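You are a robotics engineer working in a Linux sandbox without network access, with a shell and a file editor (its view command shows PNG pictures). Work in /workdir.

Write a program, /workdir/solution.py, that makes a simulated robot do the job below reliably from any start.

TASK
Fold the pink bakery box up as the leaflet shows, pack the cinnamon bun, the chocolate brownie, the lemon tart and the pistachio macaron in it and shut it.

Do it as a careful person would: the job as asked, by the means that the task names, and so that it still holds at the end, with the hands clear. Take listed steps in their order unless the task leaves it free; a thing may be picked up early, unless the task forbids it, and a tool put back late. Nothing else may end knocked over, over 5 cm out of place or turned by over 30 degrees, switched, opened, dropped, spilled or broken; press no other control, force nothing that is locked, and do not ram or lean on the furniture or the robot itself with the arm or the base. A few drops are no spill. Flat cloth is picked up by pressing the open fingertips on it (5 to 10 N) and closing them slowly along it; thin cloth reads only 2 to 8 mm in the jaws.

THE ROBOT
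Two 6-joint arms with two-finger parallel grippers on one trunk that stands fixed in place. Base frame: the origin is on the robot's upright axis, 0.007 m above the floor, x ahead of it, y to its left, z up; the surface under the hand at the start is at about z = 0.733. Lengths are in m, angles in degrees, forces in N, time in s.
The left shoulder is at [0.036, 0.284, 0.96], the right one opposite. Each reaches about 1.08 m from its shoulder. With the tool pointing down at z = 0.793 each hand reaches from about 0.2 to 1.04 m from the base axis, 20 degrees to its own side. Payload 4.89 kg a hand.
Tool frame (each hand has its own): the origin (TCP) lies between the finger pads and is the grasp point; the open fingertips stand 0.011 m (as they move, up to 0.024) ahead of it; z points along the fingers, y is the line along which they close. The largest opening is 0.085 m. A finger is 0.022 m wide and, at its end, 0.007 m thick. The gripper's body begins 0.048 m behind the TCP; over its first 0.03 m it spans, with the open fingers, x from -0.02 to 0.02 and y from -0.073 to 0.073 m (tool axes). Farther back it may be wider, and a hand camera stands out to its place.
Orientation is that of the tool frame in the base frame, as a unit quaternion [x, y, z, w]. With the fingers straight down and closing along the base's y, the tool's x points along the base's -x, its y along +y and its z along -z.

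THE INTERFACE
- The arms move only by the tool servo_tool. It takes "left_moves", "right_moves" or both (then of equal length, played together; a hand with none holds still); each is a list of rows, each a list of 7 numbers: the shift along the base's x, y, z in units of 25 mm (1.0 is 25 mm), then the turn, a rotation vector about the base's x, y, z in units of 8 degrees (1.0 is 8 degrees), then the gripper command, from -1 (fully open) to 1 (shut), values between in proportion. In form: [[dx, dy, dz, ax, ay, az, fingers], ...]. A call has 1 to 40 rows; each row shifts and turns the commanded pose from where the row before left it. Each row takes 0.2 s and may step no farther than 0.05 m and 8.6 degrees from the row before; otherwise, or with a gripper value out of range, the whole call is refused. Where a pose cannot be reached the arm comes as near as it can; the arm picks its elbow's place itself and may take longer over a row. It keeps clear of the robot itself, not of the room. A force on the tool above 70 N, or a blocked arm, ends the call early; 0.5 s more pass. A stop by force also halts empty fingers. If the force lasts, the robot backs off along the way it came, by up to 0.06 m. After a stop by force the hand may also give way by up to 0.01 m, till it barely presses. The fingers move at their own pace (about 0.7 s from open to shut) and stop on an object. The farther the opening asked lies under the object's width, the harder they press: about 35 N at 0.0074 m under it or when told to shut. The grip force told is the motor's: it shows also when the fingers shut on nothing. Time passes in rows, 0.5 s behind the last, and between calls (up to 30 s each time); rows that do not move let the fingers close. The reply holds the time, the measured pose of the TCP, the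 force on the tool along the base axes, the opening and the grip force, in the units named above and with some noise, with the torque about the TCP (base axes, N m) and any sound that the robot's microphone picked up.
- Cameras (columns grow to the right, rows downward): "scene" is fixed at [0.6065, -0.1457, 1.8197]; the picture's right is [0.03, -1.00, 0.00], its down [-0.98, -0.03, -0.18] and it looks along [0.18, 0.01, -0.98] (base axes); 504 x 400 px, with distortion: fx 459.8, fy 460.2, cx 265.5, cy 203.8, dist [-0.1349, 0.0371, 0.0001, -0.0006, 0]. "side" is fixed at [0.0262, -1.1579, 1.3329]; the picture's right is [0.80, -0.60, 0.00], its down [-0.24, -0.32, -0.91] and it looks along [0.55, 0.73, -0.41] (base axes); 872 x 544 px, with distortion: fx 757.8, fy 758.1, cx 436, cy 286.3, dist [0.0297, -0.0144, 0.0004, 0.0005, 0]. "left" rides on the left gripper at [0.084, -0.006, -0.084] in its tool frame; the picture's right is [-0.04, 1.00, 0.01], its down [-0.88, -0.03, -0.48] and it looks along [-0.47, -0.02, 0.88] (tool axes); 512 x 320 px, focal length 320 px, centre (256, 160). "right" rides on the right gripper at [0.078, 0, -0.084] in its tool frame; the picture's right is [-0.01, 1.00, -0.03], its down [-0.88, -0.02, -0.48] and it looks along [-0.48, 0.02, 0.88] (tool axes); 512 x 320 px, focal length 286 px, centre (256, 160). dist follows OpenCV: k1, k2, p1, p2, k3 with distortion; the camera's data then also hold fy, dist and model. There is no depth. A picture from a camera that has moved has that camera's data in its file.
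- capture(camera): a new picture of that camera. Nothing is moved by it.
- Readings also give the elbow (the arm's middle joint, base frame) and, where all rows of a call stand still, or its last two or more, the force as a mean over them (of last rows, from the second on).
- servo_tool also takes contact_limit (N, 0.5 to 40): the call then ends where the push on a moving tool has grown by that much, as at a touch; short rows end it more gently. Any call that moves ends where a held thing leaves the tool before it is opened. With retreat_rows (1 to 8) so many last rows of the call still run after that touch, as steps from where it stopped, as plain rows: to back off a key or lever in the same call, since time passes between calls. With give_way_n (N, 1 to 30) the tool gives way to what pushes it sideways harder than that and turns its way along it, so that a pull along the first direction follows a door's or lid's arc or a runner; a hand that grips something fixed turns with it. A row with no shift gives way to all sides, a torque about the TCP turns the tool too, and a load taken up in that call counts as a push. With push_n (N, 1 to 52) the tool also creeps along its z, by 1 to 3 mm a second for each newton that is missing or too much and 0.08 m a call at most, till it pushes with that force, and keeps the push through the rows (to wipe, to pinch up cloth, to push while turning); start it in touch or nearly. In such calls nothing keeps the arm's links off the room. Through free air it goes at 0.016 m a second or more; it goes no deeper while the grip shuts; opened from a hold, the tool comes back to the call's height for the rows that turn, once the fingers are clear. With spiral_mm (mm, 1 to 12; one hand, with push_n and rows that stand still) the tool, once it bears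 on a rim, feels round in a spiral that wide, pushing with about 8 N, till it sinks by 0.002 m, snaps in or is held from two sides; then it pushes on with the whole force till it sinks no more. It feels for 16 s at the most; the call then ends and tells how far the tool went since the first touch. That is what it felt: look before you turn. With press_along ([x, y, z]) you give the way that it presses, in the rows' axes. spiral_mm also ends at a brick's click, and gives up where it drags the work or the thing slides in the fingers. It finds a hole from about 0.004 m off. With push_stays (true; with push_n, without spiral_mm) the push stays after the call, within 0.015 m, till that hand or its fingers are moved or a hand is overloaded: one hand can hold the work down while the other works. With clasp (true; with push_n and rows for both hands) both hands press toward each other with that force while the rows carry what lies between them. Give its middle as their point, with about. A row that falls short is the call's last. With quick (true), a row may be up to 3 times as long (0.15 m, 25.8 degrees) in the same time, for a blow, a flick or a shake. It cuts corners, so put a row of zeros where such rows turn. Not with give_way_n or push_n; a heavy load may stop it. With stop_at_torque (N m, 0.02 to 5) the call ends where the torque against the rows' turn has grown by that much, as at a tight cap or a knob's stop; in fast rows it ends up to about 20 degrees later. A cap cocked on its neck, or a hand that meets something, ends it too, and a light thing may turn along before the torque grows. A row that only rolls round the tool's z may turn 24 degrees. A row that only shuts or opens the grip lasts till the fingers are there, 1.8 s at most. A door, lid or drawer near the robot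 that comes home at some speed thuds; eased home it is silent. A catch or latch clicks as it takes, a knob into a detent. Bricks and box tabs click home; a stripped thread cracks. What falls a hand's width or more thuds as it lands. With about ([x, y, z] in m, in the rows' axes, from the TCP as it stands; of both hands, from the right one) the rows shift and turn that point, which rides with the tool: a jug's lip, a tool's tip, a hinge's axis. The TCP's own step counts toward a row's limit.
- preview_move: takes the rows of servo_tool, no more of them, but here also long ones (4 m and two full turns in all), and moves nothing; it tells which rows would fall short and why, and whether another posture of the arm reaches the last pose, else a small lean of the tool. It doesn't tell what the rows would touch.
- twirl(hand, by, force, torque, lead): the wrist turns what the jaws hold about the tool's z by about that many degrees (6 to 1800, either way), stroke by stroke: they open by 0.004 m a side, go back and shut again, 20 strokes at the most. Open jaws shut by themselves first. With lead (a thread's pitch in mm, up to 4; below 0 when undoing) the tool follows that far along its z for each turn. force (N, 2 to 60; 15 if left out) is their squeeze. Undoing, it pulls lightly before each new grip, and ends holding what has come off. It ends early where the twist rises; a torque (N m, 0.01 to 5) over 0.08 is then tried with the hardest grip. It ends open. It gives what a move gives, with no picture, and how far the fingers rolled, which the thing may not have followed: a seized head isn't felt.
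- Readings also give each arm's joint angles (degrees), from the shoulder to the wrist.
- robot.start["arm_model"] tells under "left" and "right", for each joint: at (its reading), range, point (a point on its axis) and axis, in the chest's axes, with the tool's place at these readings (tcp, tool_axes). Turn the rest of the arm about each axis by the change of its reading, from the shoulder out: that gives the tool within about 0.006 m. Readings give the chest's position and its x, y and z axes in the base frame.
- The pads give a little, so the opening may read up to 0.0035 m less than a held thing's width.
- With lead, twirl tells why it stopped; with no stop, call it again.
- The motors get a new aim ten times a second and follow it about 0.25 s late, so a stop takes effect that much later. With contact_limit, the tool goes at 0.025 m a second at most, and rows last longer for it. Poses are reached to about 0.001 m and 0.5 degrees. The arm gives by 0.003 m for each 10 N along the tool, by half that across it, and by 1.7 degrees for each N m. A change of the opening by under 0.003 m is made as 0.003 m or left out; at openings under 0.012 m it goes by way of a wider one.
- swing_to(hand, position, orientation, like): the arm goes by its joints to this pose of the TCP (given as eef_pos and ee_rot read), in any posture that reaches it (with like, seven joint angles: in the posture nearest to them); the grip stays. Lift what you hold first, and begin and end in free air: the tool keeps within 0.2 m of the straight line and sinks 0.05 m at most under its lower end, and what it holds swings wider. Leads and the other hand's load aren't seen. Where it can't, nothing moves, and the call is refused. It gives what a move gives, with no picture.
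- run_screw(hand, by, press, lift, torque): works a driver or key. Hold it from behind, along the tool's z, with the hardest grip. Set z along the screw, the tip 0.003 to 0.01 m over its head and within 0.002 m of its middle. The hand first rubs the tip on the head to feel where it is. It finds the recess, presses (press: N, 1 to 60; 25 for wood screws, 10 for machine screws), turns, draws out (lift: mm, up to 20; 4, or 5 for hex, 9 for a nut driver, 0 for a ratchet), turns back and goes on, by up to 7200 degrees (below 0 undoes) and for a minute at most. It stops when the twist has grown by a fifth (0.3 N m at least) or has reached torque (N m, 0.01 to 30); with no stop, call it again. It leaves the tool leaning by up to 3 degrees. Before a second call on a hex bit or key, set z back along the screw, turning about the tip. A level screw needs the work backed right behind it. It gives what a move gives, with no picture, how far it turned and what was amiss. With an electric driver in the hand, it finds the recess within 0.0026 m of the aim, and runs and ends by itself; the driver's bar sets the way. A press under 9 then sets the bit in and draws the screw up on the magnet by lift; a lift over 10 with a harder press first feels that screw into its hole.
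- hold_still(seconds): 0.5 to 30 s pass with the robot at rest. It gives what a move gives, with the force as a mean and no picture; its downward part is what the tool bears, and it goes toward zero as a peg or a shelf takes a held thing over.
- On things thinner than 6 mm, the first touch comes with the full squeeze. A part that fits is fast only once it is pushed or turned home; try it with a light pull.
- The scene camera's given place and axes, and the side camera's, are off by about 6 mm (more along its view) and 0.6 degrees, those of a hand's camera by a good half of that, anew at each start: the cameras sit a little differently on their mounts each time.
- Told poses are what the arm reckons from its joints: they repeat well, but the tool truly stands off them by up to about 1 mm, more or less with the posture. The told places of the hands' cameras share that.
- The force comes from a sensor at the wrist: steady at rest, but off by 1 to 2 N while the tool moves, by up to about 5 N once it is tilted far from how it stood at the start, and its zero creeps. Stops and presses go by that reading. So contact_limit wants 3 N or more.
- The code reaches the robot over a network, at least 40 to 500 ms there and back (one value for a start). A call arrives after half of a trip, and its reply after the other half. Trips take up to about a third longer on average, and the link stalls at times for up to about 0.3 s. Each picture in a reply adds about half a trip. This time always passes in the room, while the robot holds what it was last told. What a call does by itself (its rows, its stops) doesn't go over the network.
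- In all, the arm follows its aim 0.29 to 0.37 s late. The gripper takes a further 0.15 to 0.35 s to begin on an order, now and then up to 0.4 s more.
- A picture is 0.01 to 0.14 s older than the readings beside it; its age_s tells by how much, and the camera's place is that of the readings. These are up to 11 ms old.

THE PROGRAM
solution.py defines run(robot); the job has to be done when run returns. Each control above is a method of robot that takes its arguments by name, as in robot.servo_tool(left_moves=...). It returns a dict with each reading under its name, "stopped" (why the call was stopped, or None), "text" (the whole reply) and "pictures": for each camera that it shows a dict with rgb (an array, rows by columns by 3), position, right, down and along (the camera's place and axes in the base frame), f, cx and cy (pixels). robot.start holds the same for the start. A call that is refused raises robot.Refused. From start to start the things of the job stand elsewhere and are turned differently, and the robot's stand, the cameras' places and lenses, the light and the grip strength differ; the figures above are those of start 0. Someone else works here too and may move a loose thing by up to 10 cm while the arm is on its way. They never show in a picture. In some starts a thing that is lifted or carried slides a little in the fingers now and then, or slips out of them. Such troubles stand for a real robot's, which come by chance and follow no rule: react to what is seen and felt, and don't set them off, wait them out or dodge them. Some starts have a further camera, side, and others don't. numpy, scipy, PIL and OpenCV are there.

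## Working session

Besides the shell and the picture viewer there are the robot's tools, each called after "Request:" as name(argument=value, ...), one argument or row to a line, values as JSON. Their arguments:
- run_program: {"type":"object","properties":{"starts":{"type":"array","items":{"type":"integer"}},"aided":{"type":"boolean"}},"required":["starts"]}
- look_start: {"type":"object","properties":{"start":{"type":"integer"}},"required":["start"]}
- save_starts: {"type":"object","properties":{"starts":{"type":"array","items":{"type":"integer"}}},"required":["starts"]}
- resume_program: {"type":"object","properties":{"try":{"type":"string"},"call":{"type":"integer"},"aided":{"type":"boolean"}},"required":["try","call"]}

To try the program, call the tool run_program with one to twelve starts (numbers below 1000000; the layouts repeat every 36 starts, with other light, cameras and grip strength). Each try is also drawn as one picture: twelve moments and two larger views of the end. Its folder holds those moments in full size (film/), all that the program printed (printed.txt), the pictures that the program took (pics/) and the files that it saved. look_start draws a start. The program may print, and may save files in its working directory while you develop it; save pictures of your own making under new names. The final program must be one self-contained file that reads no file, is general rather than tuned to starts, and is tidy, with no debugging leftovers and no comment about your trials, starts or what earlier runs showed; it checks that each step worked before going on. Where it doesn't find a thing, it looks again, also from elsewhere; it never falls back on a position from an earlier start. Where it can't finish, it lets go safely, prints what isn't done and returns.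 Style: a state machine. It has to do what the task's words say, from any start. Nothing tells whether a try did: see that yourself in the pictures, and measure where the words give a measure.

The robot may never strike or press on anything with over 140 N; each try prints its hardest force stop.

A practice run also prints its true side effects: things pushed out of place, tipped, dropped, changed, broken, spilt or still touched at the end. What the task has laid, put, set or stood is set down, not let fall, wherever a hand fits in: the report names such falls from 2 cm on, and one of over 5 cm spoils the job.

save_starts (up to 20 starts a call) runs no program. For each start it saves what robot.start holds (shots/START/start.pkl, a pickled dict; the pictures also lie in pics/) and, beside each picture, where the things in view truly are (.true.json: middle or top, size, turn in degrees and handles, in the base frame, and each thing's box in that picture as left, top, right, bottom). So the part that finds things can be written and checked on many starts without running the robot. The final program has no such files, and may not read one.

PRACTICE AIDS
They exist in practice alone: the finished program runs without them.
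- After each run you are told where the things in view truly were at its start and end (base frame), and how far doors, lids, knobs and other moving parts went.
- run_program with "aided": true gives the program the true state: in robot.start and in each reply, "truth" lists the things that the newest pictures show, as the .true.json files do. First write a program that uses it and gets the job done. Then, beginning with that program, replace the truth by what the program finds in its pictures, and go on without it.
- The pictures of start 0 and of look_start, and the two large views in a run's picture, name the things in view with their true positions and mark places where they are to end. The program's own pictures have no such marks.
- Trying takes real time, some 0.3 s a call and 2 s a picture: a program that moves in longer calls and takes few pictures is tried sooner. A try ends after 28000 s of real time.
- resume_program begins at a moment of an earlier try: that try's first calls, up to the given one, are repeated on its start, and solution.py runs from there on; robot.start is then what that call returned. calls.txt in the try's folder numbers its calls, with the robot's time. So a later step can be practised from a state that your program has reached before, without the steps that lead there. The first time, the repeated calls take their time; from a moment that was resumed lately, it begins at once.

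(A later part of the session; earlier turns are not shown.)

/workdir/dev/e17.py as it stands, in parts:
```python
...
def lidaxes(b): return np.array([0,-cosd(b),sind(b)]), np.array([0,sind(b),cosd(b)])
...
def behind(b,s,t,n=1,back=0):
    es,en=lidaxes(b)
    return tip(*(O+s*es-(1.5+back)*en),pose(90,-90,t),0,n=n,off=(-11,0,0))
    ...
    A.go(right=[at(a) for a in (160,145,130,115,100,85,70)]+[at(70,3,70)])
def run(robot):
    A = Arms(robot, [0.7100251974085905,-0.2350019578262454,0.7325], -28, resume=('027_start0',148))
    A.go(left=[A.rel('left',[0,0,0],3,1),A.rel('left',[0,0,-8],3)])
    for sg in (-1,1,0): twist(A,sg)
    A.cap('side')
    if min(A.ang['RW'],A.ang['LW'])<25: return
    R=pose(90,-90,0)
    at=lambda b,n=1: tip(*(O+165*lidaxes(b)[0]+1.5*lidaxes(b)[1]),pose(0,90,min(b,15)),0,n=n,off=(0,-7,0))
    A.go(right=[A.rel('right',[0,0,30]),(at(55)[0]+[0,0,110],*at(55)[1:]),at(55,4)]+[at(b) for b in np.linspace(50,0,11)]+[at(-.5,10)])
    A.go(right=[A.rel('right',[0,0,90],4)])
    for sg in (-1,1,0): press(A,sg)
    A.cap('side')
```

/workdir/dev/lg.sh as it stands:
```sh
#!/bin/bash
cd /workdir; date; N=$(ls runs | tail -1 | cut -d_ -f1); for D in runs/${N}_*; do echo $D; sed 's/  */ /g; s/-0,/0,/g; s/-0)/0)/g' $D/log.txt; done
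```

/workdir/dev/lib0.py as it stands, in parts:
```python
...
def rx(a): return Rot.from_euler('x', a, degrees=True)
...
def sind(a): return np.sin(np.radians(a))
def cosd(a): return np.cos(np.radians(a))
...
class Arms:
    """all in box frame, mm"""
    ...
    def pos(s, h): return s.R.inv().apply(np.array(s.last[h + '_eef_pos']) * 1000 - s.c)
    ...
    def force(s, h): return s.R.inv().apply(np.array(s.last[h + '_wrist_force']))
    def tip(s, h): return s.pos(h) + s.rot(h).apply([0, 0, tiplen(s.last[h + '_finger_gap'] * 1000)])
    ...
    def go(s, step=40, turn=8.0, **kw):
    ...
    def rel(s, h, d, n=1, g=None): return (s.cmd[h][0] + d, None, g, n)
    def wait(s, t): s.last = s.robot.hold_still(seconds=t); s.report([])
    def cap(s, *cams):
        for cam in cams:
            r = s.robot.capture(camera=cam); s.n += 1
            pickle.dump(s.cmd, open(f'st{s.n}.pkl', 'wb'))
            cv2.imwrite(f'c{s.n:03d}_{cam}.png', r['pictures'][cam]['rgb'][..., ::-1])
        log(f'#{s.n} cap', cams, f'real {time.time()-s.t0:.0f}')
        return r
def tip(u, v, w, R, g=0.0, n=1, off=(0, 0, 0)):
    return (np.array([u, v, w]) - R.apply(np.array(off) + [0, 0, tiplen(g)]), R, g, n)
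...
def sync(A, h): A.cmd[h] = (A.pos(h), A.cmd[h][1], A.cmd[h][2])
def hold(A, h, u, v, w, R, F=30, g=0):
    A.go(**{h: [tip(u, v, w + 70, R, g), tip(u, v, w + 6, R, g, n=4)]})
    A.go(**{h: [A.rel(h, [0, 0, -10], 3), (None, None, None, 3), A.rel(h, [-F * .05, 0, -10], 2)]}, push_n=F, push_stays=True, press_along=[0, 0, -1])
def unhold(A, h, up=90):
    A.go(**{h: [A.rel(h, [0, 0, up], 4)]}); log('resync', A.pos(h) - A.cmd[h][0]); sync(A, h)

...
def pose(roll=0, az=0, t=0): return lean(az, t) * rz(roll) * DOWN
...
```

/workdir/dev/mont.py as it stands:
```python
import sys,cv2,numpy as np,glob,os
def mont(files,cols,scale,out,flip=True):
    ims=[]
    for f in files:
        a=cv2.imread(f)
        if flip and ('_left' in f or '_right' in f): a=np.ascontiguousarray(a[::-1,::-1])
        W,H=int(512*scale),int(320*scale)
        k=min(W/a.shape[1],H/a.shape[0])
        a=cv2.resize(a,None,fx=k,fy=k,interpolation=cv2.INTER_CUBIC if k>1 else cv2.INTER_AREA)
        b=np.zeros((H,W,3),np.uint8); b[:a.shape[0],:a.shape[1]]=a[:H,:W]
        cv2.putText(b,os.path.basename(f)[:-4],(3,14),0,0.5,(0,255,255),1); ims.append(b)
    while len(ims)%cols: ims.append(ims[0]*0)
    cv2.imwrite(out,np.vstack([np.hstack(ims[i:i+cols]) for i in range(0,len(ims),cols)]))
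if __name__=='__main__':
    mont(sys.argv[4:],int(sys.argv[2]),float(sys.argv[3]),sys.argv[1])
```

View /workdir/v/a.png

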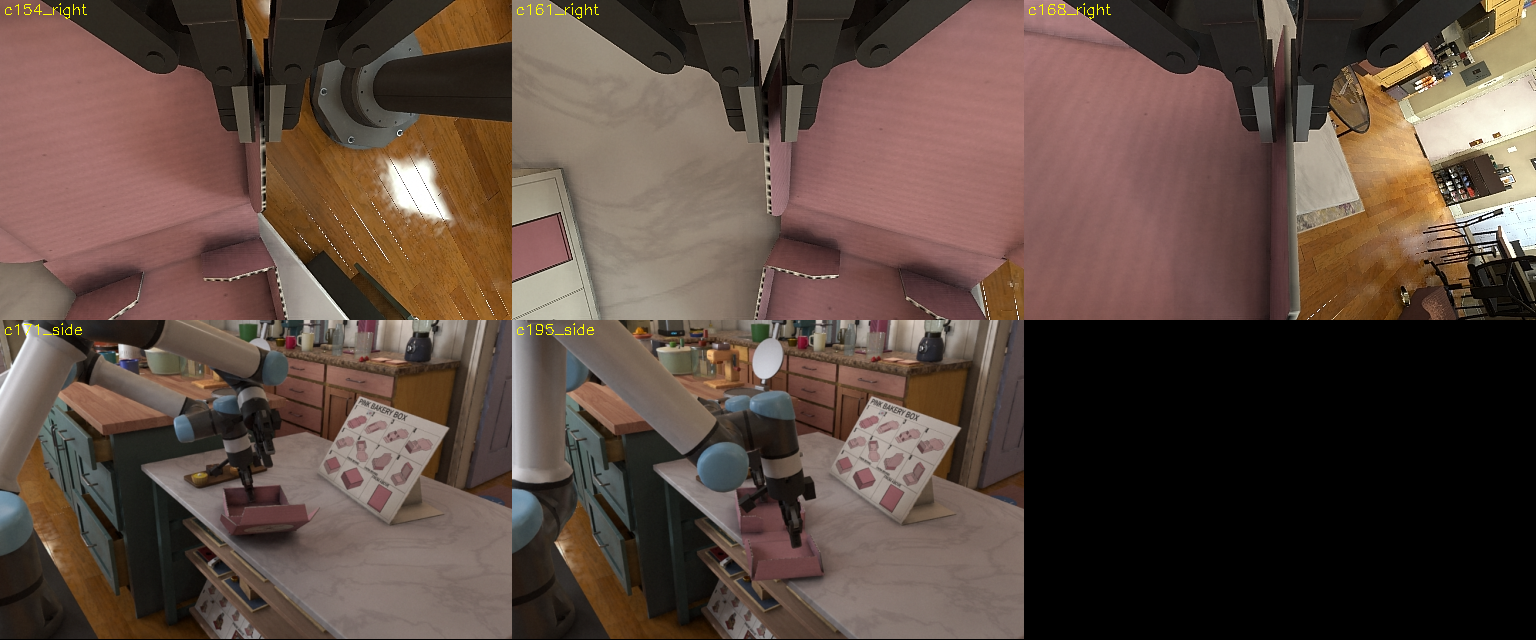

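```bash
cd /workdir/dev; python3 - <<'E'
s=open('e17.py').read()
s=s[:s.index('def run(')]
open('lib1.py','w').write(s)
E
cat > e18.py <<'E'
def reraise(A):
    p,q,g=A.cmd['left']; p=p+[0,0,8]; F=np.array([0,93.,0])
    tilt=lambda a:(F+rx(-a).apply(p-F),rx(-a)*q,g)
    A.go(right=[tip(0,-400,170,pose(90,-90,50))])
    A.go(left=[tilt(a) for a in np.linspace(0,26,9)])
    w=behind(17,208,50,4)
    A.go(right=[(w[0]+[0,-70,0],*w[1:]),w])
    A.go(left=[tilt(a) for a in np.linspace(23,0,8)])
    A.go(right=[behind(b,np.interp(b,(17,50),(208,203)),np.interp(b,(50,90),(50,30))) for b in np.linspace(25,105,11)]); A.cap('left')
    A.wait(8)
    A.go(right=[behind(b,203,np.interp(b,(50,90),(50,30))) for b in (95,85,75,65,55,45,35)]+[behind(30,270,50)]); A.cap('left','side')
def over(al,rho=150,n=1,dv=0,dw=0,t=30):
    es,en=lidaxes(90+al)
    return tip(*(O+[0,dv,53.1+dw]+rho*es-1.5*en),pose(90,-90,t),0,n=n,off=(np.interp(al,(50,70),(-11,11)),0,0))
def run(robot):
    A = Arms(robot, [0.7100251974085905,-0.2350019578262454,0.7325], -28, resume=('028_start0',194))
    reraise(A)
    A.go(left=[A.rel('left',[0,0,0],3,30),A.rel('left',[0,0,0],2),A.rel('left',[0,0,80],3)])
    hold(A,'left',0,88,62,pose(0,120,30),15)
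    A.go(right=[behind(30,203,50,3)]+[behind(b,203,np.interp(b,(50,90),(50,30))) for b in np.linspace(35,90,8)])
    for k in ((10,20,30,40),(50,60),(65,70),(75,),(80,),(85,),(88,),(90,)):
        A.go(right=[over(a,np.interp(a,(50,70),(150,128)),2) for a in k])
        if k[-1] in (60,75): A.cap('left')
    A.go(right=[over(90,128,2,0,-4)])
    A.go(right=[over(90,128,2,4,-8)]); A.cap('left')
    A.go(right=[over(90,128,4,0,60)]); A.cap('left','side')
    unhold(A,'left'); A.cap('left','side')
E
cat lib0.py lib1.py e18.py > ../solution.py
```

```text
(no output)
```

Request:
resume_program(
  try="028_start0",
  call=194,
  aided=true,
)

```text
start 0: the program ran to its end; ended at 542 s after 33 calls; force stops 0; side effects: bakebox lid is still touched; picture: runs/029_start0/film.png
truly, at the start (base frame, m): pink bakery box middle [0.749, -0.244, 0.734], turned 167.0 degrees; cinnamon bun middle [0.841, 0.051, 0.758], turned -176.0 degrees; pink bakery box inside top [0.748, -0.246, 0.736], turned 167.0 degrees; chocolate brownie middle [0.775, 0.102, 0.756], turned -14.0 degrees; lemon tart middle [0.697, 0.066, 0.755], turned -113.0 degrees; pistachio macaron middle [0.918, 0.107, 0.757], turned 52.0 degrees; pink bakery box right side middle [0.638, -0.219, 0.734], turned to 0.0 degrees (shut 90.0, open 0.0); pink bakery box right back ear middle [0.613, -0.334, 0.734], turned to 0.0 degrees (shut 90.0, open 0.0); pink bakery box back wall middle [0.723, -0.359, 0.734], turned to -0.0 degrees (shut 90.0, open 0.0); pink bakery box right front ear middle [0.664, -0.105, 0.734], turned to -0.0 degrees (shut 90.0, open 0.0); pink bakery box right lid wing middle [0.597, -0.451, 0.734], turned to 0.0 degrees (shut 90.0, open 0.0); pink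 bakery box lid middle [0.698, -0.47, 0.734], turned to 0.0 degrees (shut 90.0, open 0.0); pink bakery box front wall middle [0.775, -0.129, 0.734], turned to -0.0 degrees (shut 90.0, open 0.0); pink bakery box left side middle [0.859, -0.269, 0.734], turned to 0.0 degrees (shut 90.0, open 0.0); pink bakery box left back ear middle [0.833, -0.384, 0.734], turned to 0.0 degrees (shut 90.0, open 0.0); pink bakery box wall top middle [0.781, -0.1, 0.734], turned to -0.0 degrees (shut 90.0, open 0.0)
truly, at the end (base frame, m): pink bakery box middle [0.71, -0.235, 0.734], turned 152.0 degrees; cinnamon bun middle [0.841, 0.051, 0.758], turned -176.0 degrees; chocolate brownie middle [0.775, 0.102, 0.756], turned -14.0 degrees; lemon tart middle [0.697, 0.066, 0.755], turned -113.0 degrees; pistachio macaron middle [0.918, 0.107, 0.757], turned 52.0 degrees; pink bakery box lid flap middle [0.741, -0.177, 0.84], turned to 100.9 degrees (shut 90.0, open 0.0); pink bakery box lid middle [0.702, -0.25, 0.824], turned to 69.7 degrees (shut 90.0, open 0.0); pink bakery box wall top middle [0.752, -0.156, 0.788], turned to 80.0 degrees (shut 90.0, open 0.0); pink bakery box right lid wing middle [0.637, -0.202, 0.807], turned to 96.2 degrees (shut 90.0, open 0.0); pink bakery box left lid wing middle [0.778, -0.277, 0.807], turned to 97.4 degrees (shut 90.0, open 0.0); pink bakery box inner wall middle [0.75, -0.16, 0.762], turned to 99.1 degrees (shut 90.0, open 0.0); pink bakery box front wall middle [0.754, -0.154, 0.761], turned to 89.6 degrees (shut 90.0, open 0.0); pink bakery box right side middle [0.634, -0.194, 0.761], turned to 90.3 degrees (shut 90.0, open 0.0); pink bakery box left side middle [0.787, -0.275, 0.761], turned to 89.6 degrees (shut 90.0, open 0.0);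 pink bakery box back wall middle [0.666, -0.317, 0.761], turned to 84.9 degrees (shut 90.0, open 0.0); walnut serving board middle [0.817, 0.088, 0.738], turned -91.0 degrees
truly, parts that move: pink bakery box right side turns from 90 (shut) to 0 (open) degrees: 0 at the start, 0 to 90.5 on the way, 90.3 at the end; pink bakery box right back ear turns from 90 (shut) to 0 (open) degrees: 0 at the start, 0 to 90 on the way, 90 at the end; pink bakery box back wall turns from 90 (shut) to 0 (open) degrees: -0 at the start, -0 to 90.5 on the way, 84.9 at the end; pink bakery box right front ear turns from 90 (shut) to 0 (open) degrees: -0 at the start, -0 to 89.6 on the way, 89.6 at the end; pink bakery box right lid wing turns from 90 (shut) to 0 (open) degrees: 0 at the start, 0 to 161.1 on the way, 96.2 at the end; pink bakery box lid turns from 90 (shut) to 0 (open) degrees: 0 at the start, 0 to 92 on the way, 69.7 at the end; pink bakery box front wall turns from 90 (shut) to 0 (open) degrees: -0 at the start, -0 to 90 on the way, 89.6 at the end; pink bakery box left side turns from 90 (shut) to 0 (open) degrees: 0 at the start, 0 to 89.6 on the way, 89.6 at the end
```

```bash
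/workdir/dev/lg.sh | cut -c1-260; cd /workdir; python3 dev/mont.py v/a.png 4 0.9 runs/029_start0/c*.png
```

```text
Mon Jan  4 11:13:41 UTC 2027
runs/029_start0
#195 492s R(-2,-401,172) F(3,2,-2) g0/27 [0,-1,2 0 0] FW90 IW99 LS89 FLAP101 RFE90 RW96 RS90 WT81
#196 494s L(1,97,21) F(1,-2,1) g9/34 [1,12,50 0 26] LID3
#197 496s R(-1,-298,54) F(2,1,-1) g0/27 LW98
#198 499s L(0,88,21) F(0,0,0) g9/35 [0,-1,10 0 0] LID6
#199 502s R(-2,-50,194) F(3,0,-1) g0/25 LID21
#200 cap ('left',) real 31
#201 510s 
#202 513s R(-2,-334,128) F(3,1,-2) g0/27 [0,-1,10 0 1] LID7
#204 cap ('left', 'side') real 57
#205 516s L(0,88,102) F(-1,-1,0) g30/0 [0,0,2 0 0] BW35 WT80 LID6
#206 518s L(0,88,72) F(1,-1,1) g0/26 
#207 521s L(1,88,61) F(2,-3,15) g0/27 
#208 524s R(-2,-102,201) F(2,0,0) g0/27 BW79 LID14
#209 526s R(-2,-6,167) F(2,0,0) g0/26 BW90 LID39
#210 527s R(-2,28,128) F(1,0,0) g0/25 LID58
#211 cap ('left',) real 83
#212 529s R(-1,38,108) F(1,1,0) g0/25 LID68 RBE90
#213 530s R(-2,41,97) F(2,0,0) g0/25 LID73
#214 cap ('left',) real 90
#215 532s R(-1,43,86) F(1,1,0) g0/25 FLAP103 LID78
#216 533s R(-1,43,78) F(0,-3,6) g0/25 BW89 FLAP108 LID84
#217 534s R(-2,46,68) F(2,1,0) g0/25 [1,0,2 0 0] FLAP101 LID88
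#218 535s R(-2,45,64) F(2,1,0) g0/25 LID90
#219 536s R(-2,46,60) F(2,1,0) g0/27 [0,0,2 0 0] LID92
#220 538s R(-2,50,56) F(2,0,1) g0/25 BW90
#221 cap ('left',) real 108
#222 539s R(-1,45,124) F(2,1,-2) g0/26 BW88 LID87
#224 cap ('left', 'side') real 114
#225 541s L(0,88,143) F(1,-2,1) g0/26 BW85 LID70
resync [ 0.1 -0.3 -5.2]
#227 cap ('left', 'side') real 119
```

View /workdir/v/a.png

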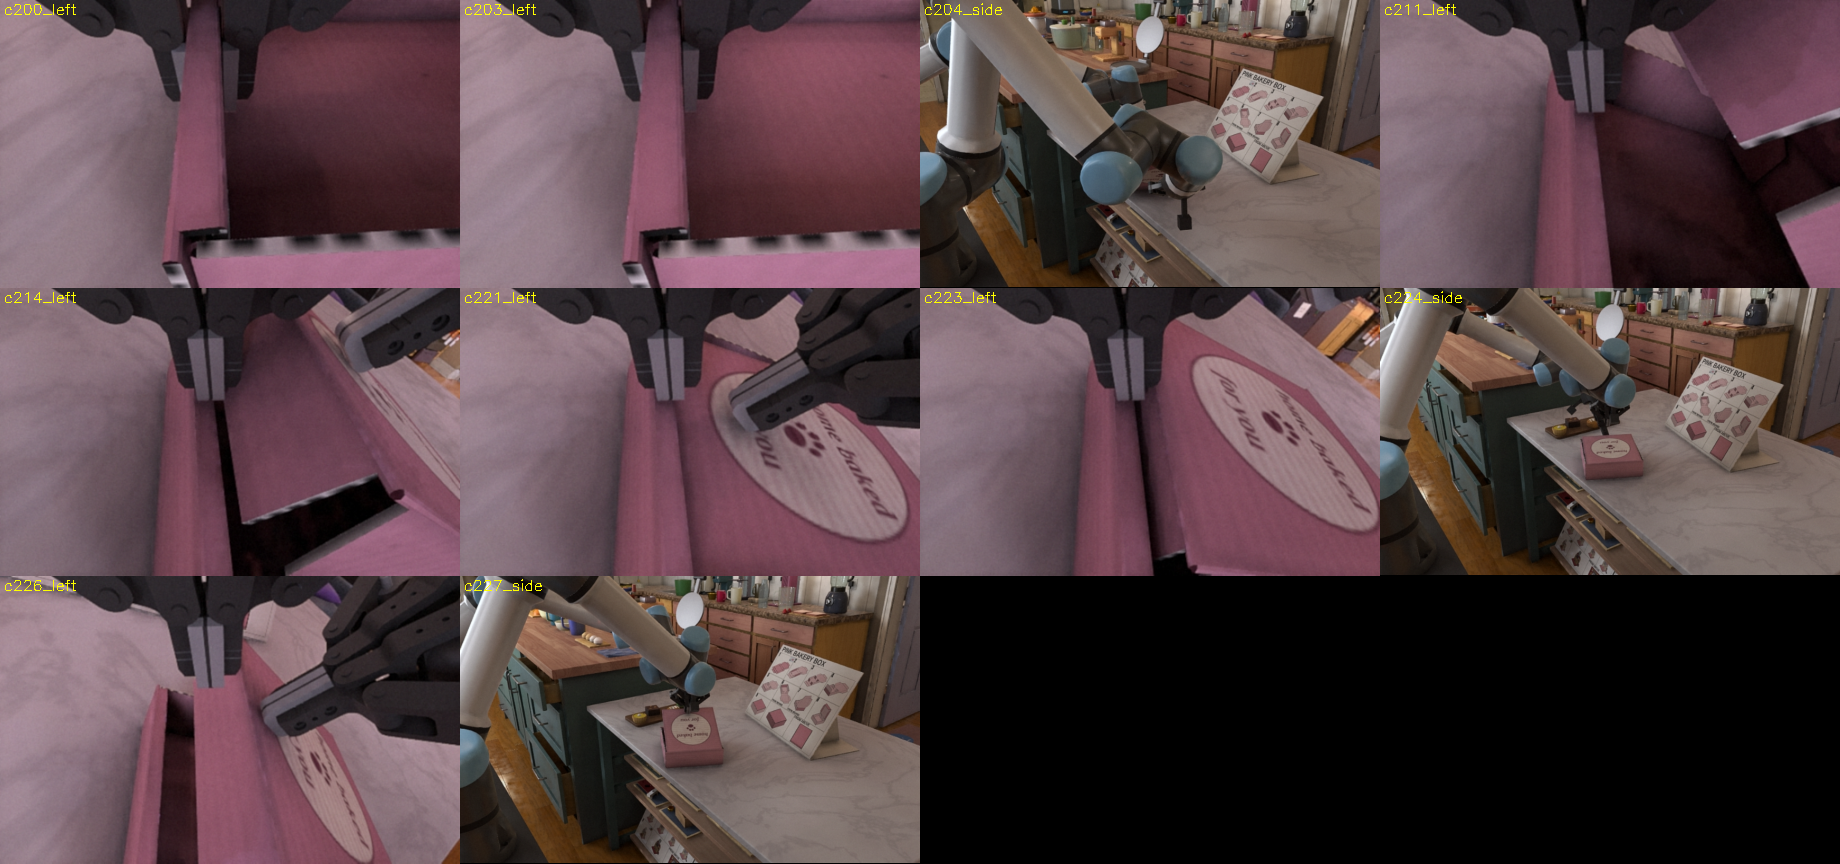

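```bash
cd /workdir/dev; python3 - <<'E'
s=open('e18.py').read()
s=s[:s.index('def run(')]
open('lib1.py','a').write(s)
E
cat > e19.py <<'E'
def run(robot):
    A = Arms(robot, [0.7100251974085905,-0.2350019578262454,0.7325], -28, resume=('029_start0',220))
    for i in range(7):
        A.go(right=[A.rel('right',[0,1,-4],2)])
        if A.force('right')[2]>38: break
    A.go(right=[over(90,128,4,0,60)])
    unhold(A,'left'); A.cap('left','side')
E
cat lib0.py lib1.py e19.py > ../solution.py
```

```text
(no output)
```

Request:
resume_program(
  try="029_start0",
  call=220,
  aided=true,
)

```text
start 0: the program ran to its end; ended at 547 s after 9 calls; force stops 0; side effects: bakebox lid is still touched; picture: runs/030_start0/film.png
truly, at the start (base frame, m): pink bakery box middle [0.749, -0.244, 0.734], turned 167.0 degrees; cinnamon bun middle [0.841, 0.051, 0.758], turned -176.0 degrees; pink bakery box inside top [0.748, -0.246, 0.736], turned 167.0 degrees; chocolate brownie middle [0.775, 0.102, 0.756], turned -14.0 degrees; lemon tart middle [0.697, 0.066, 0.755], turned -113.0 degrees; pistachio macaron middle [0.918, 0.107, 0.757], turned 52.0 degrees; pink bakery box right side middle [0.638, -0.219, 0.734], turned to 0.0 degrees (shut 90.0, open 0.0); pink bakery box right back ear middle [0.613, -0.334, 0.734], turned to 0.0 degrees (shut 90.0, open 0.0); pink bakery box back wall middle [0.723, -0.359, 0.734], turned to -0.0 degrees (shut 90.0, open 0.0); pink bakery box right front ear middle [0.664, -0.105, 0.734], turned to -0.0 degrees (shut 90.0, open 0.0); pink bakery box right lid wing middle [0.597, -0.451, 0.734], turned to 0.0 degrees (shut 90.0, open 0.0); pink bakery box lid middle [0.698, -0.47, 0.734], turned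 to 0.0 degrees (shut 90.0, open 0.0); pink bakery box front wall middle [0.775, -0.129, 0.734], turned to -0.0 degrees (shut 90.0, open 0.0); pink bakery box left side middle [0.859, -0.269, 0.734], turned to 0.0 degrees (shut 90.0, open 0.0); pink bakery box left back ear middle [0.833, -0.384, 0.734], turned to 0.0 degrees (shut 90.0, open 0.0); pink bakery box wall top middle [0.781, -0.1, 0.734], turned to -0.0 degrees (shut 90.0, open 0.0)
truly, at the end (base frame, m): pink bakery box middle [0.711, -0.234, 0.734], turned 152.0 degrees; cinnamon bun middle [0.841, 0.051, 0.758], turned -176.0 degrees; chocolate brownie middle [0.775, 0.102, 0.756], turned -14.0 degrees; lemon tart middle [0.697, 0.066, 0.755], turned -113.0 degrees; pistachio macaron middle [0.918, 0.107, 0.757], turned 52.0 degrees; pink bakery box lid flap middle [0.741, -0.177, 0.84], turned to 101.2 degrees (shut 90.0, open 0.0); pink bakery box lid middle [0.702, -0.25, 0.824], turned to 69.7 degrees (shut 90.0, open 0.0); pink bakery box wall top middle [0.752, -0.156, 0.788], turned to 80.0 degrees (shut 90.0, open 0.0); pink bakery box right lid wing middle [0.637, -0.202, 0.807], turned to 96.2 degrees (shut 90.0, open 0.0); pink bakery box left lid wing middle [0.778, -0.277, 0.807], turned to 97.4 degrees (shut 90.0, open 0.0); pink bakery box inner wall middle [0.751, -0.16, 0.762], turned to 99.1 degrees (shut 90.0, open 0.0); pink bakery box front wall middle [0.754, -0.153, 0.761], turned to 89.6 degrees (shut 90.0, open 0.0); pink bakery box right side middle [0.634, -0.194, 0.761], turned to 90.3 degrees (shut 90.0, open 0.0); pink bakery box left side middle [0.787, -0.275, 0.761], turned to 89.6 degrees (shut 90.0, open 0.0); pink bakery box back wall middle [0.666, -0.317,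 0.761], turned to 84.9 degrees (shut 90.0, open 0.0); walnut serving board middle [0.817, 0.088, 0.738], turned -91.0 degrees
truly, parts that move: pink bakery box right side turns from 90 (shut) to 0 (open) degrees: 0 at the start, 0 to 90.3 on the way, 90.3 at the end; pink bakery box right back ear turns from 90 (shut) to 0 (open) degrees: 0 at the start, 0 to 89.3 on the way, 89.3 at the end; pink bakery box back wall turns from 90 (shut) to 0 (open) degrees: -0 at the start, -0 to 90.7 on the way, 84.9 at the end; pink bakery box right front ear turns from 90 (shut) to 0 (open) degrees: -0 at the start, -0 to 89.6 on the way, 89.6 at the end; pink bakery box right lid wing turns from 90 (shut) to 0 (open) degrees: 0 at the start, 0 to 96.2 on the way, 96.2 at the end; pink bakery box lid turns from 90 (shut) to 0 (open) degrees: 0 at the start, 0 to 92 on the way, 69.7 at the end; pink bakery box front wall turns from 90 (shut) to 0 (open) degrees: -0 at the start, -0 to 90 on the way, 89.6 at the end; pink bakery box left side turns from 90 (shut) to 0 (open) degrees: 0 at the start, 0 to 89.6 on the way, 89.6 at the end
```

```bash
/workdir/dev/lg.sh | cut -c1-260
```

```text
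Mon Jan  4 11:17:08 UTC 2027
runs/030_start0
#221 539s R(-2,50,56) F(-1,-1,8) g0/25 [1,0,2 0 0] BW90 FW90 IW99 LW98 LS90 LID92 FLAP101 RFE90 RW96 RS90 WT80
#222 540s R(-2,50,55) F(-2,-5,16) g0/25 
#223 541s R(-2,50,55) F(-5,-9,23) g0/25 
#224 542s R(-2,50,55) F(-6,-12,32) g0/25 [0,1,2 0 0] FLAP102
#225 543s R(-2,50,55) F(-7,-13,41) g0/25 
#226 545s R(-2,45,124) F(2,1,-1) g0/27 BW87 LID88
#227 546s L(0,88,143) F(1,-1,1) g0/27 BW85 LID70 FLAP101
resync [ 0.5 0.3 -5.6]
#229 cap ('left', 'side') real 22
```

```bash
cd /workdir/dev; cat > e19.py <<'E'
def run(robot):
    A = Arms(robot, [0.7100251974085905,-0.2350019578262454,0.7325], -28, resume=('028_start0',192))
    H,ea,R,off=((0,-318,1.5),-V,pose(0,180,10),(11,0,0))
    D=lambda a: cosd(a)*ea+sind(a)*W
    def at(th,n=1,up=0): return tip(*(H+37*D(th)+1.5*D(th-90)+np.interp(th,(30,90,135),(26,13,7))*ea+up*W),R,0,n=n,off=off)
    A.go(right=[at(a) for a in (160,145,130,115,100,85,70)]+[at(70,3,70)])
    reraise(A)
    A.go(left=[A.rel('left',[0,0,0],3,30),A.rel('left',[0,0,0],2),A.rel('left',[0,0,80],3)])
    hold(A,'left',0,93,60,pose(0,120,30),15)
    A.go(right=[behind(30,203,50,3)]+[behind(b,203,np.interp(b,(50,90),(50,30))) for b in np.linspace(35,90,8)])
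    for k in ((10,20,30,40),(50,60),(65,70),(75,),(80,),(85,),(88,),(90,)):
        A.go(right=[over(a,np.interp(a,(50,70),(150,128)),2,np.interp(a,(60,70,78,85),(0,-6,-6,0))) for a in k])
    A.go(right=[over(90,128,2,0,-4)])
    A.go(right=[over(90,128,2,4,-8)])
    A.go(right=[over(90,128,2,6,-18)])
    A.go(right=[over(90,128,4,0,60)])
    unhold(A,'left'); A.cap('left','side')
E
cat lib0.py lib1.py e19.py > ../solution.py
```

```text
(no output)
```

Request:
resume_program(
  try="028_start0",
  call=192,
  aided=true,
)

```text
start 0: the program ran to its end; ended at 532 s after 30 calls; force stops 1, the hardest at 74 N; side effects: bakebox lid is still touched; picture: runs/031_start0/film.png
truly, at the start (base frame, m): pink bakery box middle [0.749, -0.244, 0.734], turned 167.0 degrees; cinnamon bun middle [0.841, 0.051, 0.758], turned -176.0 degrees; pink bakery box inside top [0.748, -0.246, 0.736], turned 167.0 degrees; chocolate brownie middle [0.775, 0.102, 0.756], turned -14.0 degrees; lemon tart middle [0.697, 0.066, 0.755], turned -113.0 degrees; pistachio macaron middle [0.918, 0.107, 0.757], turned 52.0 degrees; pink bakery box right side middle [0.638, -0.219, 0.734], turned to 0.0 degrees (shut 90.0, open 0.0); pink bakery box right back ear middle [0.613, -0.334, 0.734], turned to 0.0 degrees (shut 90.0, open 0.0); pink bakery box back wall middle [0.723, -0.359, 0.734], turned to -0.0 degrees (shut 90.0, open 0.0); pink bakery box right front ear middle [0.664, -0.105, 0.734], turned to -0.0 degrees (shut 90.0, open 0.0); pink bakery box right lid wing middle [0.597, -0.451, 0.734], turned to 0.0 degrees (shut 90.0, open 0.0); pink bakery box lid middle [0.698, -0.47, 0.734], turned to 0.0 degrees (shut 90.0, open 0.0); pink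 bakery box front wall middle [0.775, -0.129, 0.734], turned to -0.0 degrees (shut 90.0, open 0.0); pink bakery box left side middle [0.859, -0.269, 0.734], turned to 0.0 degrees (shut 90.0, open 0.0); pink bakery box left back ear middle [0.833, -0.384, 0.734], turned to 0.0 degrees (shut 90.0, open 0.0); pink bakery box wall top middle [0.781, -0.1, 0.734], turned to -0.0 degrees (shut 90.0, open 0.0)
truly, at the end (base frame, m): pink bakery box middle [0.714, -0.234, 0.734], turned 153.0 degrees; chocolate brownie middle [0.775, 0.102, 0.756], turned -14.0 degrees; lemon tart middle [0.697, 0.066, 0.755], turned -113.0 degrees; pistachio macaron middle [0.918, 0.107, 0.757], turned 52.0 degrees; pink bakery box lid flap middle [0.74, -0.183, 0.868], turned to 87.6 degrees (shut 90.0, open 0.0); pink bakery box lid middle [0.702, -0.258, 0.836], turned to 62.2 degrees (shut 90.0, open 0.0); pink bakery box wall top middle [0.754, -0.155, 0.787], turned to 94.9 degrees (shut 90.0, open 0.0); pink bakery box right lid wing middle [0.637, -0.209, 0.821], turned to 96.2 degrees (shut 90.0, open 0.0); pink bakery box left lid wing middle [0.779, -0.281, 0.821], turned to 97.5 degrees (shut 90.0, open 0.0); pink bakery box front wall middle [0.755, -0.152, 0.761], turned to 89.5 degrees (shut 90.0, open 0.0); pink bakery box inner wall middle [0.752, -0.159, 0.761], turned to 84.3 degrees (shut 90.0, open 0.0); pink bakery box right side middle [0.637, -0.195, 0.761], turned to 90.1 degrees (shut 90.0, open 0.0); pink bakery box left side middle [0.791, -0.273, 0.761], turned to 89.8 degrees (shut 90.0, open 0.0); pink bakery box back wall middle [0.671, -0.319, 0.761], turned to 83.1 degrees (shut 90.0, open 0.0); pink bakery box right back ear middle [0.623, -0.288,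 0.761], turned to 89.2 degrees (shut 90.0, open 0.0); walnut serving board middle [0.817, 0.088, 0.738], turned -91.0 degrees
truly, parts that move: pink bakery box right side turns from 90 (shut) to 0 (open) degrees: 0 at the start, 0 to 90.5 on the way, 90.1 at the end; pink bakery box right back ear turns from 90 (shut) to 0 (open) degrees: 0 at the start, 0 to 89.2 on the way, 89.2 at the end; pink bakery box back wall turns from 90 (shut) to 0 (open) degrees: -0 at the start, -0 to 91.3 on the way, 83.1 at the end; pink bakery box right front ear turns from 90 (shut) to 0 (open) degrees: -0 at the start, -0 to 89.6 on the way, 89.6 at the end; pink bakery box right lid wing turns from 90 (shut) to 0 (open) degrees: 0 at the start, 0 to 161.1 on the way, 96.2 at the end; pink bakery box lid turns from 90 (shut) to 0 (open) degrees: 0 at the start, 0 to 74.3 on the way, 62.2 at the end; pink bakery box front wall turns from 90 (shut) to 0 (open) degrees: -0 at the start, -0 to 90 on the way, 89.5 at the end; pink bakery box left side turns from 90 (shut) to 0 (open) degrees: 0 at the start, 0 to 89.8 on the way, 89.8 at the end
```

```bash
/workdir/dev/lg.sh | cut -c1-260
```

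```text
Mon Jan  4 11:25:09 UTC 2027
runs/031_start0
#193 478s R(8,-350,109) F(0,0,-1) g0/27 [0,-1,2 0 0] FW90 IW99 LW98 LS89 LID3 FLAP87 RFE90 RW96 RS90 WT81
#194 481s R(-2,-401,173) F(2,2,-2) g0/27 
#195 484s L(1,97,21) F(1,-2,0) g9/35 [1,12,50 0 26] 
#196 486s R(-2,-298,55) F(2,1,-1) g0/27 
#197 488s L(1,89,21) F(0,0,0) g9/35 [0,0,10 0 0] LID6
#198 491s R(-2,-50,194) F(2,0,-1) g0/27 [0,-1,10 0 0] LID21
#199 cap ('left',) real 38
#200 500s 
#201 502s R(-2,-333,128) F(3,2,-1) g0/28 LID7
#203 cap ('left', 'side') real 64
#204 506s L(0,88,102) F(0,-1,0) g30/0 [0,0,2 0 0] LID6 WT80 BW35
#205 508s L(1,93,70) F(1,-1,2) g0/27 
#206 510s L(1,93,59) F(2,-2,15) g0/25 
#207 513s R(-2,-103,201) F(2,0,-1) g0/27 LID14 BW79
#208 516s R(-2,-6,167) F(2,0,0) g0/24 LID39 BW90
#209 517s R(-1,28,128) F(1,0,0) g0/25 LID59
#210 519s R(-1,32,108) F(3,0,3) g0/25 LID67
#211 520s R(-2,34,96) F(2,0,0) g0/24 LID73 FLAP94
#212 521s R(-2,36,94) F(-2,-10,16) g0/25 LID74
#213 522s R(-1,38,92) F(-6,-21,38) g0/25 [2,1,2 1 0] IW88 WT92
#214 523s R(-1,38,92) F(-8,-22,50) g0/25 [1,2,2 1 0] IW84 WT95
 SHORT right 27
#215 525s R(0,38,92) F(-10,-23,61) g0/25 
 SHORT right 31
#216 526s R(1,38,93) F(-1,-2,5) g0/24 STOP e commanded pose is now the measured one [3,3,2 1 0] 
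#217 527s R(1,39,93) F(-3,-11,20) g0/25 
 SHORT right 41
#218 528s R(1,39,92) F(-9,-17,42) g0/25 
 SHORT right 51
#219 530s R(1,39,150) F(2,1,-1) g0/27 LID62 FLAP88 BW83
 SHORT right 29
#220 531s L(2,94,147) F(1,-2,0) g0/27 
resync [2.3 1.3 0.5]
#222 cap ('left', 'side') real 130
```

```bash
cd /workdir/dev; python3 - <<'E'
s=open('e19.py').read()
s=s.replace("    A.go(right=[at(a) for a in (160","    A.wait(4)\n    A.go(right=[at(a) for a in (160")
s=s.replace("(0,-6,-6,0))) for a in k])","(0,-8,-8,0))) for a in k])\n        if A.force('right')[2]>12: return")
open('e19.py','w').write(s)
s=open('lib1.py').read()
s=s.replace("; A.cap('left')\n    A.wait(8)","\n    A.wait(8)").replace("behind(30,270,50)]); A.cap('left','side')","behind(30,270,50)])")
open('lib1.py','w').write(s)
E
cat lib0.py lib1.py e19.py > ../solution.py
```

```text
(no output)
```

Request:
resume_program(
  try="028_start0",
  call=192,
  aided=true,
)

```text
start 0: the program ran to its end; ended at 535 s after 28 calls; force stops 0; side effects: bakebox lid is still touched; picture: runs/032_start0/film.png
truly, at the start (base frame, m): pink bakery box middle [0.749, -0.244, 0.734], turned 167.0 degrees; cinnamon bun middle [0.841, 0.051, 0.758], turned -176.0 degrees; pink bakery box inside top [0.748, -0.246, 0.736], turned 167.0 degrees; chocolate brownie middle [0.775, 0.102, 0.756], turned -14.0 degrees; lemon tart middle [0.697, 0.066, 0.755], turned -113.0 degrees; pistachio macaron middle [0.918, 0.107, 0.757], turned 52.0 degrees; pink bakery box right side middle [0.638, -0.219, 0.734], turned to 0.0 degrees (shut 90.0, open 0.0); pink bakery box right back ear middle [0.613, -0.334, 0.734], turned to 0.0 degrees (shut 90.0, open 0.0); pink bakery box back wall middle [0.723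, -0.359, 0.734], turned to -0.0 degrees (shut 90.0, open 0.0); pink bakery box right front ear middle [0.664, -0.105, 0.734], turned to -0.0 degrees (shut 90.0, open 0.0); pink bakery box right lid wing middle [0.597, -0.451, 0.734], turned to 0.0 degrees (shut 90.0, open 0.0); pink bakery box lid middle [0.698, -0.47, 0.734], turned to 0.0 degrees (shut 90.0, open 0.0); pink bakery box front wall middle [0.775, -0.129, 0.734], turned to -0.0 degrees (shut 90.0, open 0.0); pink bakery box left side middle [0.859, -0.269, 0.734], turned to 0.0 degrees (shut 90.0, open 0.0); pink bakery box left back ear middle [0.833, -0.384, 0.734], turned to 0.0 degrees (shut 90.0, open 0.0); pink bakery box wall top middle [0.781, -0.1, 0.734], turned to -0.0 degrees (shut 90.0, open 0.0)
truly, at the end (base frame, m): pink bakery box middle [0.711, -0.235, 0.734], turned 152.0 degrees; cinnamon bun middle [0.841, 0.051, 0.758], turned -176.0 degrees; chocolate brownie middle [0.775, 0.102, 0.756], turned -14.0 degrees; lemon tart middle [0.697, 0.066, 0.755], turned -113.0 degrees; pistachio macaron middle [0.918, 0.107, 0.757], turned 52.0 degrees; pink bakery box lid flap middle [0.742, -0.176, 0.84], turned to 98.2 degrees (shut 90.0, open 0.0); pink bakery box lid middle [0.702, -0.251, 0.824], turned to 69.8 degrees (shut 90.0, open 0.0); pink bakery box wall top middle [0.752, -0.157, 0.788], turned to 80.0 degrees (shut 90.0, open 0.0); pink bakery box right lid wing middle [0.637, -0.202, 0.807], turned to 96.2 degrees (shut 90.0, open 0.0); pink bakery box left lid wing middle [0.778, -0.277, 0.807], turned to 97.5 degrees (shut 90.0, open 0.0); pink bakery box inner wall middle [0.75, -0.16, 0.762], turned to 99.1 degrees (shut 90.0, open 0.0); pink bakery box front wall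 middle [0.754, -0.154, 0.761], turned to 89.6 degrees (shut 90.0, open 0.0); pink bakery box right side middle [0.634, -0.194, 0.761], turned to 90.3 degrees (shut 90.0, open 0.0); pink bakery box left side middle [0.787, -0.276, 0.761], turned to 89.5 degrees (shut 90.0, open 0.0); pink bakery box back wall middle [0.666, -0.318, 0.761], turned to 84.9 degrees (shut 90.0, open 0.0); walnut serving board middle [0.817, 0.088, 0.738], turned -91.0 degrees
truly, parts that move: pink bakery box right side turns from 90 (shut) to 0 (open) degrees: 0 at the start, 0 to 90.4 on the way, 90.3 at the end; pink bakery box right back ear turns from 90 (shut) to 0 (open) degrees: 0 at the start, 0 to 89.4 on the way, 89.4 at the end; pink bakery box back wall turns from 90 (shut) to 0 (open) degrees: -0 at the start, -0 to 90.5 on the way, 84.9 at the end; pink bakery box right front ear turns from 90 (shut) to 0 (open) degrees: -0 at the start, -0 to 89.6 on the way, 89.6 at the end; pink bakery box right lid wing turns from 90 (shut) to 0 (open) degrees: 0 at the start, 0 to 96.2 on the way, 96.2 at the end; pink bakery box lid turns from 90 (shut) to 0 (open) degrees: 0 at the start, 0 to 91.9 on the way, 69.8 at the end; pink bakery box front wall turns from 90 (shut) to 0 (open) degrees: -0 at the start, -0 to 90 on the way, 89.6 at the end; pink bakery box left side turns from 90 (shut) to 0 (open) degrees: 0 at the start, 0 to 89.5 on the way, 89.5 at the end
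```

```bash
/workdir/dev/lg.sh | cut -c1-260
```

```text
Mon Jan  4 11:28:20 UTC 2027
runs/032_start0
#193 479s [0,-1,2 0 0] FW90 IW99 LW98 LS89 FLAP169 RFE90 RW96 RS90 WT81
#194 482s R(8,-350,109) F(0,1,-1) g0/27 LID3 FLAP98 RBE86
#195 486s R(-2,-401,173) F(3,2,-1) g0/27 LBE85
#196 488s L(0,96,22) F(1,-1,0) g9/35 [1,12,50 0 26] 
#197 490s R(-2,-298,55) F(3,1,-2) g0/27 [0,11,50 0 26] 
#198 493s L(1,88,21) F(0,0,0) g9/35 [0,-1,10 0 0] LID6
#199 496s R(-1,-50,194) F(2,0,-1) g0/24 BW90 LID20
#200 504s 
#201 507s R(-2,-334,129) F(3,3,-2) g0/27 LID7
#202 510s L(0,88,102) F(0,-1,0) g30/0 [1,0,2 0 0] LID6 WT80
#203 512s L(1,93,70) F(1,-1,1) g0/27 
#204 514s L(0,93,58) F(1,-1,15) g0/24 
#205 517s R(-2,-103,201) F(2,0,-1) g0/24 BW79 LID14
#206 520s R(-2,-6,167) F(2,0,0) g0/26 BW90 LID38
#207 521s R(-2,27,128) F(2,0,0) g0/25 LID58
#208 523s R(-2,30,108) F(2,1,1) g0/24 LID67
#209 524s R(-2,33,97) F(2,0,0) g0/25 LID72
#210 525s R(-2,38,86) F(2,0,0) g0/24 LID78
#211 526s R(-1,44,75) F(2,1,0) g0/25 LID83
#212 527s R(-2,45,69) F(1,2,0) g0/25 LID86
#213 528s R(-2,45,65) F(2,1,0) g0/25 LID88
#214 530s R(-2,45,60) F(2,1,0) g0/25 LID90
#215 531s R(-2,50,56) F(2,0,0) g0/24 LID92
#216 532s R(-2,50,56) F(-4,-5,20) g0/25 
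#217 534s R(-2,45,124) F(2,1,-1) g0/26 BW85 LID70
#218 535s L(0,93,140) F(1,-2,0) g0/26 
resync [ 0.1 0. -5.6]
#220 cap ('left', 'side') real 133
```

```bash
cd /workdir/dev; cat > e20.py <<'E'
def shut(A):
    RL=pose(-90,100,45)
    hold(A,'left',0,81,65,RL,12)
    A.go(right=[behind(30,203,50,3)]+[behind(b,203,np.interp(b,(50,90),(50,30))) for b in np.linspace(35,90,8)])
    A.go(right=[over(a,np.interp(a,(50,70),(150,128)),2) for a in (10,20,30,40,50,58,64)]); A.cap('left')
    A.go(left=[(A.pos('left')+[0,8,8],None,None,2)]); sync(A,'left')
    R=pose(-90,110,30)
    def onflap(e,ph,n=2,out=0,r=27):
        D=lambda a:cosd(a)*V+sind(a)*W
        return tip(*(O+[0,0,53.1]+173.4*D(e)+r*D(e-ph)+(1.5+out)*D(e-ph+90)),R,0,n=n,off=(-11,0,0))
    A.go(left=[tip(0,150,85,RL,0,3),tip(0,150,150,R,0,3),onflap(26,47,3,25),onflap(26,50,3),onflap(25,56)]); A.cap('right')
    S=lambda v,w,n:tip(0,v,w,pose(90,-90,30),0,n=n,off=(-11,0,0))
    A.go(right=[A.rel('right',[0,-15,25],2),S(-105,90,4),S(-100,44,3),S(-94,44,2)])
    for k in (((24,65),(23,80)),((22,92),(20,103)),((16,104),),((13,102),),((11,98),)):
        A.go(left=[onflap(e,ph) for e,ph in k])
    A.cap('left')
    A.go(right=[S(-102,44,2),S(-102,90,2),over(70,110,4),over(78,110,3)])
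    A.go(left=[A.rel('left',[0,40,15],3),A.rel('left',[0,20,60],2)])
    A.go(right=[over(a,110,2) for a in (82,86,90,91.5)])
    A.wait(10)
    A.go(right=[over(90,110,4,0,90)]); A.wait(20); A.cap('left','side')
def run(robot):
    A = Arms(robot, [0.7100251974085905,-0.2350019578262454,0.7325], -28, resume=('028_start0',187))
    reraise(A)
    A.go(left=[A.rel('left',[0,0,0],3,30),A.rel('left',[0,0,0],2),A.rel('left',[0,0,80],3)])
    shut(A)
E
cat lib0.py lib1.py e20.py > ../solution.py
```

```text
(no output)
```

Request:
resume_program(
  try="028_start0",
  call=187,
  aided=true,
)

```text
start 0: the program ran to its end; ended at 557 s after 31 calls; force stops 0; side effects: none; picture: runs/033_start0/film.png
truly, at the start (base frame, m): pink bakery box middle [0.749, -0.244, 0.734], turned 167.0 degrees; cinnamon bun middle [0.841, 0.051, 0.758], turned -176.0 degrees; pink bakery box inside top [0.748, -0.246, 0.736], turned 167.0 degrees; chocolate brownie middle [0.775, 0.102, 0.756], turned -14.0 degrees; lemon tart middle [0.697, 0.066, 0.755], turned -113.0 degrees; pistachio macaron middle [0.918, 0.107, 0.757], turned 52.0 degrees; pink bakery box right side middle [0.638, -0.219, 0.734], turned to 0.0 degrees (shut 90.0, open 0.0); pink bakery box right back ear middle [0.613, -0.334, 0.734], turned to 0.0 degrees (shut 90.0, open 0.0); pink bakery box back wall middle [0.723, -0.359, 0.734], turned to -0.0 degrees (shut 90.0, open 0.0); pink bakery box right front ear middle [0.664, -0.105, 0.734], turned to -0.0 degrees (shut 90.0, open 0.0); pink bakery box right lid wing middle [0.597, -0.451, 0.734], turned to 0.0 degrees (shut 90.0, open 0.0); pink bakery box lid middle [0.698, -0.47, 0.734], turned to 0.0 degrees (shut 90.0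, open 0.0); pink bakery box front wall middle [0.775, -0.129, 0.734], turned to -0.0 degrees (shut 90.0, open 0.0); pink bakery box left side middle [0.859, -0.269, 0.734], turned to 0.0 degrees (shut 90.0, open 0.0); pink bakery box left back ear middle [0.833, -0.384, 0.734], turned to 0.0 degrees (shut 90.0, open 0.0); pink bakery box wall top middle [0.781, -0.1, 0.734], turned to -0.0 degrees (shut 90.0, open 0.0)
truly, at the end (base frame, m): pink bakery box middle [0.709, -0.236, 0.734], turned 152.0 degrees; cinnamon bun middle [0.841, 0.051, 0.758], turned -176.0 degrees; chocolate brownie middle [0.775, 0.102, 0.756], turned -14.0 degrees; lemon tart middle [0.697, 0.066, 0.755], turned -113.0 degrees; pistachio macaron middle [0.918, 0.107, 0.757], turned 52.0 degrees; pink bakery box wall top middle [0.751, -0.158, 0.788], turned to 80.0 degrees (shut 90.0, open 0.0); pink bakery box front wall middle [0.753, -0.155, 0.761], turned to 89.6 degrees (shut 90.0, open 0.0); pink bakery box inner wall middle [0.749, -0.161, 0.762], turned to 99.1 degrees (shut 90.0, open 0.0); pink bakery box lid flap middle [0.747, -0.165, 0.763], turned to 86.8 degrees (shut 90.0, open 0.0); pink bakery box lid middle [0.706, -0.242, 0.786], turned to 93.0 degrees (shut 90.0, open 0.0); pink bakery box right lid wing middle [0.637, -0.202, 0.765], turned to 95.7 degrees (shut 90.0, open 0.0); pink bakery box left lid wing middle [0.778, -0.277, 0.765], turned to 96.8 degrees (shut 90.0, open 0.0); pink bakery box right side middle [0.633, -0.195, 0.761], turned to 90.3 degrees (shut 90.0, open 0.0); pink bakery box left side middle [0.786, -0.277, 0.761], turned to 89.4 degrees (shut 90.0, open 0.0); pink bakery box back wall middle [0.666, -0.318, 0.761], turned to 87.7 degrees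 (shut 90.0, open 0.0); walnut serving board middle [0.817, 0.088, 0.738], turned -91.0 degrees
truly, parts that move: pink bakery box right side turns from 90 (shut) to 0 (open) degrees: 0 at the start, 0 to 90.5 on the way, 90.3 at the end; pink bakery box right back ear turns from 90 (shut) to 0 (open) degrees: 0 at the start, 0 to 89.9 on the way, 89.9 at the end; pink bakery box back wall turns from 90 (shut) to 0 (open) degrees: -0 at the start, -0 to 90.5 on the way, 87.7 at the end; pink bakery box right front ear turns from 90 (shut) to 0 (open) degrees: -0 at the start, -0 to 89.6 on the way, 89.6 at the end; pink bakery box right lid wing turns from 90 (shut) to 0 (open) degrees: 0 at the start, 0 to 161.1 on the way, 95.7 at the end; pink bakery box lid turns from 90 (shut) to 0 (open) degrees: 0 at the start, 0 to 93 on the way, 93 at the end; pink bakery box front wall turns from 90 (shut) to 0 (open) degrees: -0 at the start, -0 to 90 on the way, 89.6 at the end; pink bakery box left side turns from 90 (shut) to 0 (open) degrees: 0 at the start, 0 to 89.5 on the way, 89.4 at the end
```

```bash
/workdir/dev/lg.sh | cut -c1-260; cd /workdir; python3 dev/mont.py v/a.png 3 1 runs/033_start0/c*.png
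```

```text
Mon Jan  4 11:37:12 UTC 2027
runs/033_start0
#188 465s R(-2,-400,172) F(3,2,-1) g0/27 [0,-1,2 0 0] FW90 IW99 LW98 LS89 FLAP46 RFE90 RS90 WT81
#189 468s L(0,97,21) F(1,-1,0) g9/34 [1,12,50 0 25] LID3
#190 470s R(-2,-297,54) F(2,2,-1) g0/27 [1,12,50 0 26] RW96
#191 472s L(0,88,21) F(-1,0,0) g9/35 [0,-1,10 0 0] LID6
#192 475s R(-2,-49,194) F(2,0,0) g0/25 LID21
#193 484s 
#194 487s R(-2,-333,128) F(3,2,-1) g0/27 LID7
#195 489s L(0,88,102) F(-1,-1,0) g30/0 [0,0,2 0 0] WT80 LID6
#196 493s L(0,80,75) F(2,-1,1) g0/26 
#197 496s L(0,80,65) F(2,-1,10) g0/25 
#198 499s R(-2,-101,201) F(1,0,-1) g0/26 LID14
#199 502s R(-2,33,119) F(2,0,0) g0/25 LID63
#200 cap ('left',) real 81
#201 504s L(0,87,70) F(2,-1,1) g0/25 BW90
#202 507s L(0,100,110) F(1,-1,1) g0/25 [0,-1,2 0 0] FLAP55 LID65
#203 cap ('right',) real 93
#204 510s R(-2,-103,40) F(2,-1,-1) g0/25 LBE90 RBE90
#205 512s L(0,95,96) F(1,1,2) g0/25 FLAP77 LID67
#206 513s L(0,88,82) F(2,3,2) g0/25 FLAP96 LID70
#207 514s L(0,89,70) F(1,2,2) g0/25 FLAP99 LID74
#208 516s L(0,90,62) F(2,2,2) g0/25 LID76
#209 517s L(0,92,57) F(1,0,4) g0/25 FLAP97 LID78
#210 cap ('left',) real 117
#211 520s R(-2,26,86) F(2,1,0) g0/26 [0,-1,2 0 0] BW87 FLAP92 LID82
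#212 522s L(0,112,115) F(1,-1,0) g0/26 
#213 524s R(-2,29,60) F(1,1,1) g0/25 BW88 FLAP87 LID93
#214 534s 
#215 536s R(-2,28,153) F(2,1,-1) g0/27 
#216 557s 
#218 cap ('left', 'side') real 179
```

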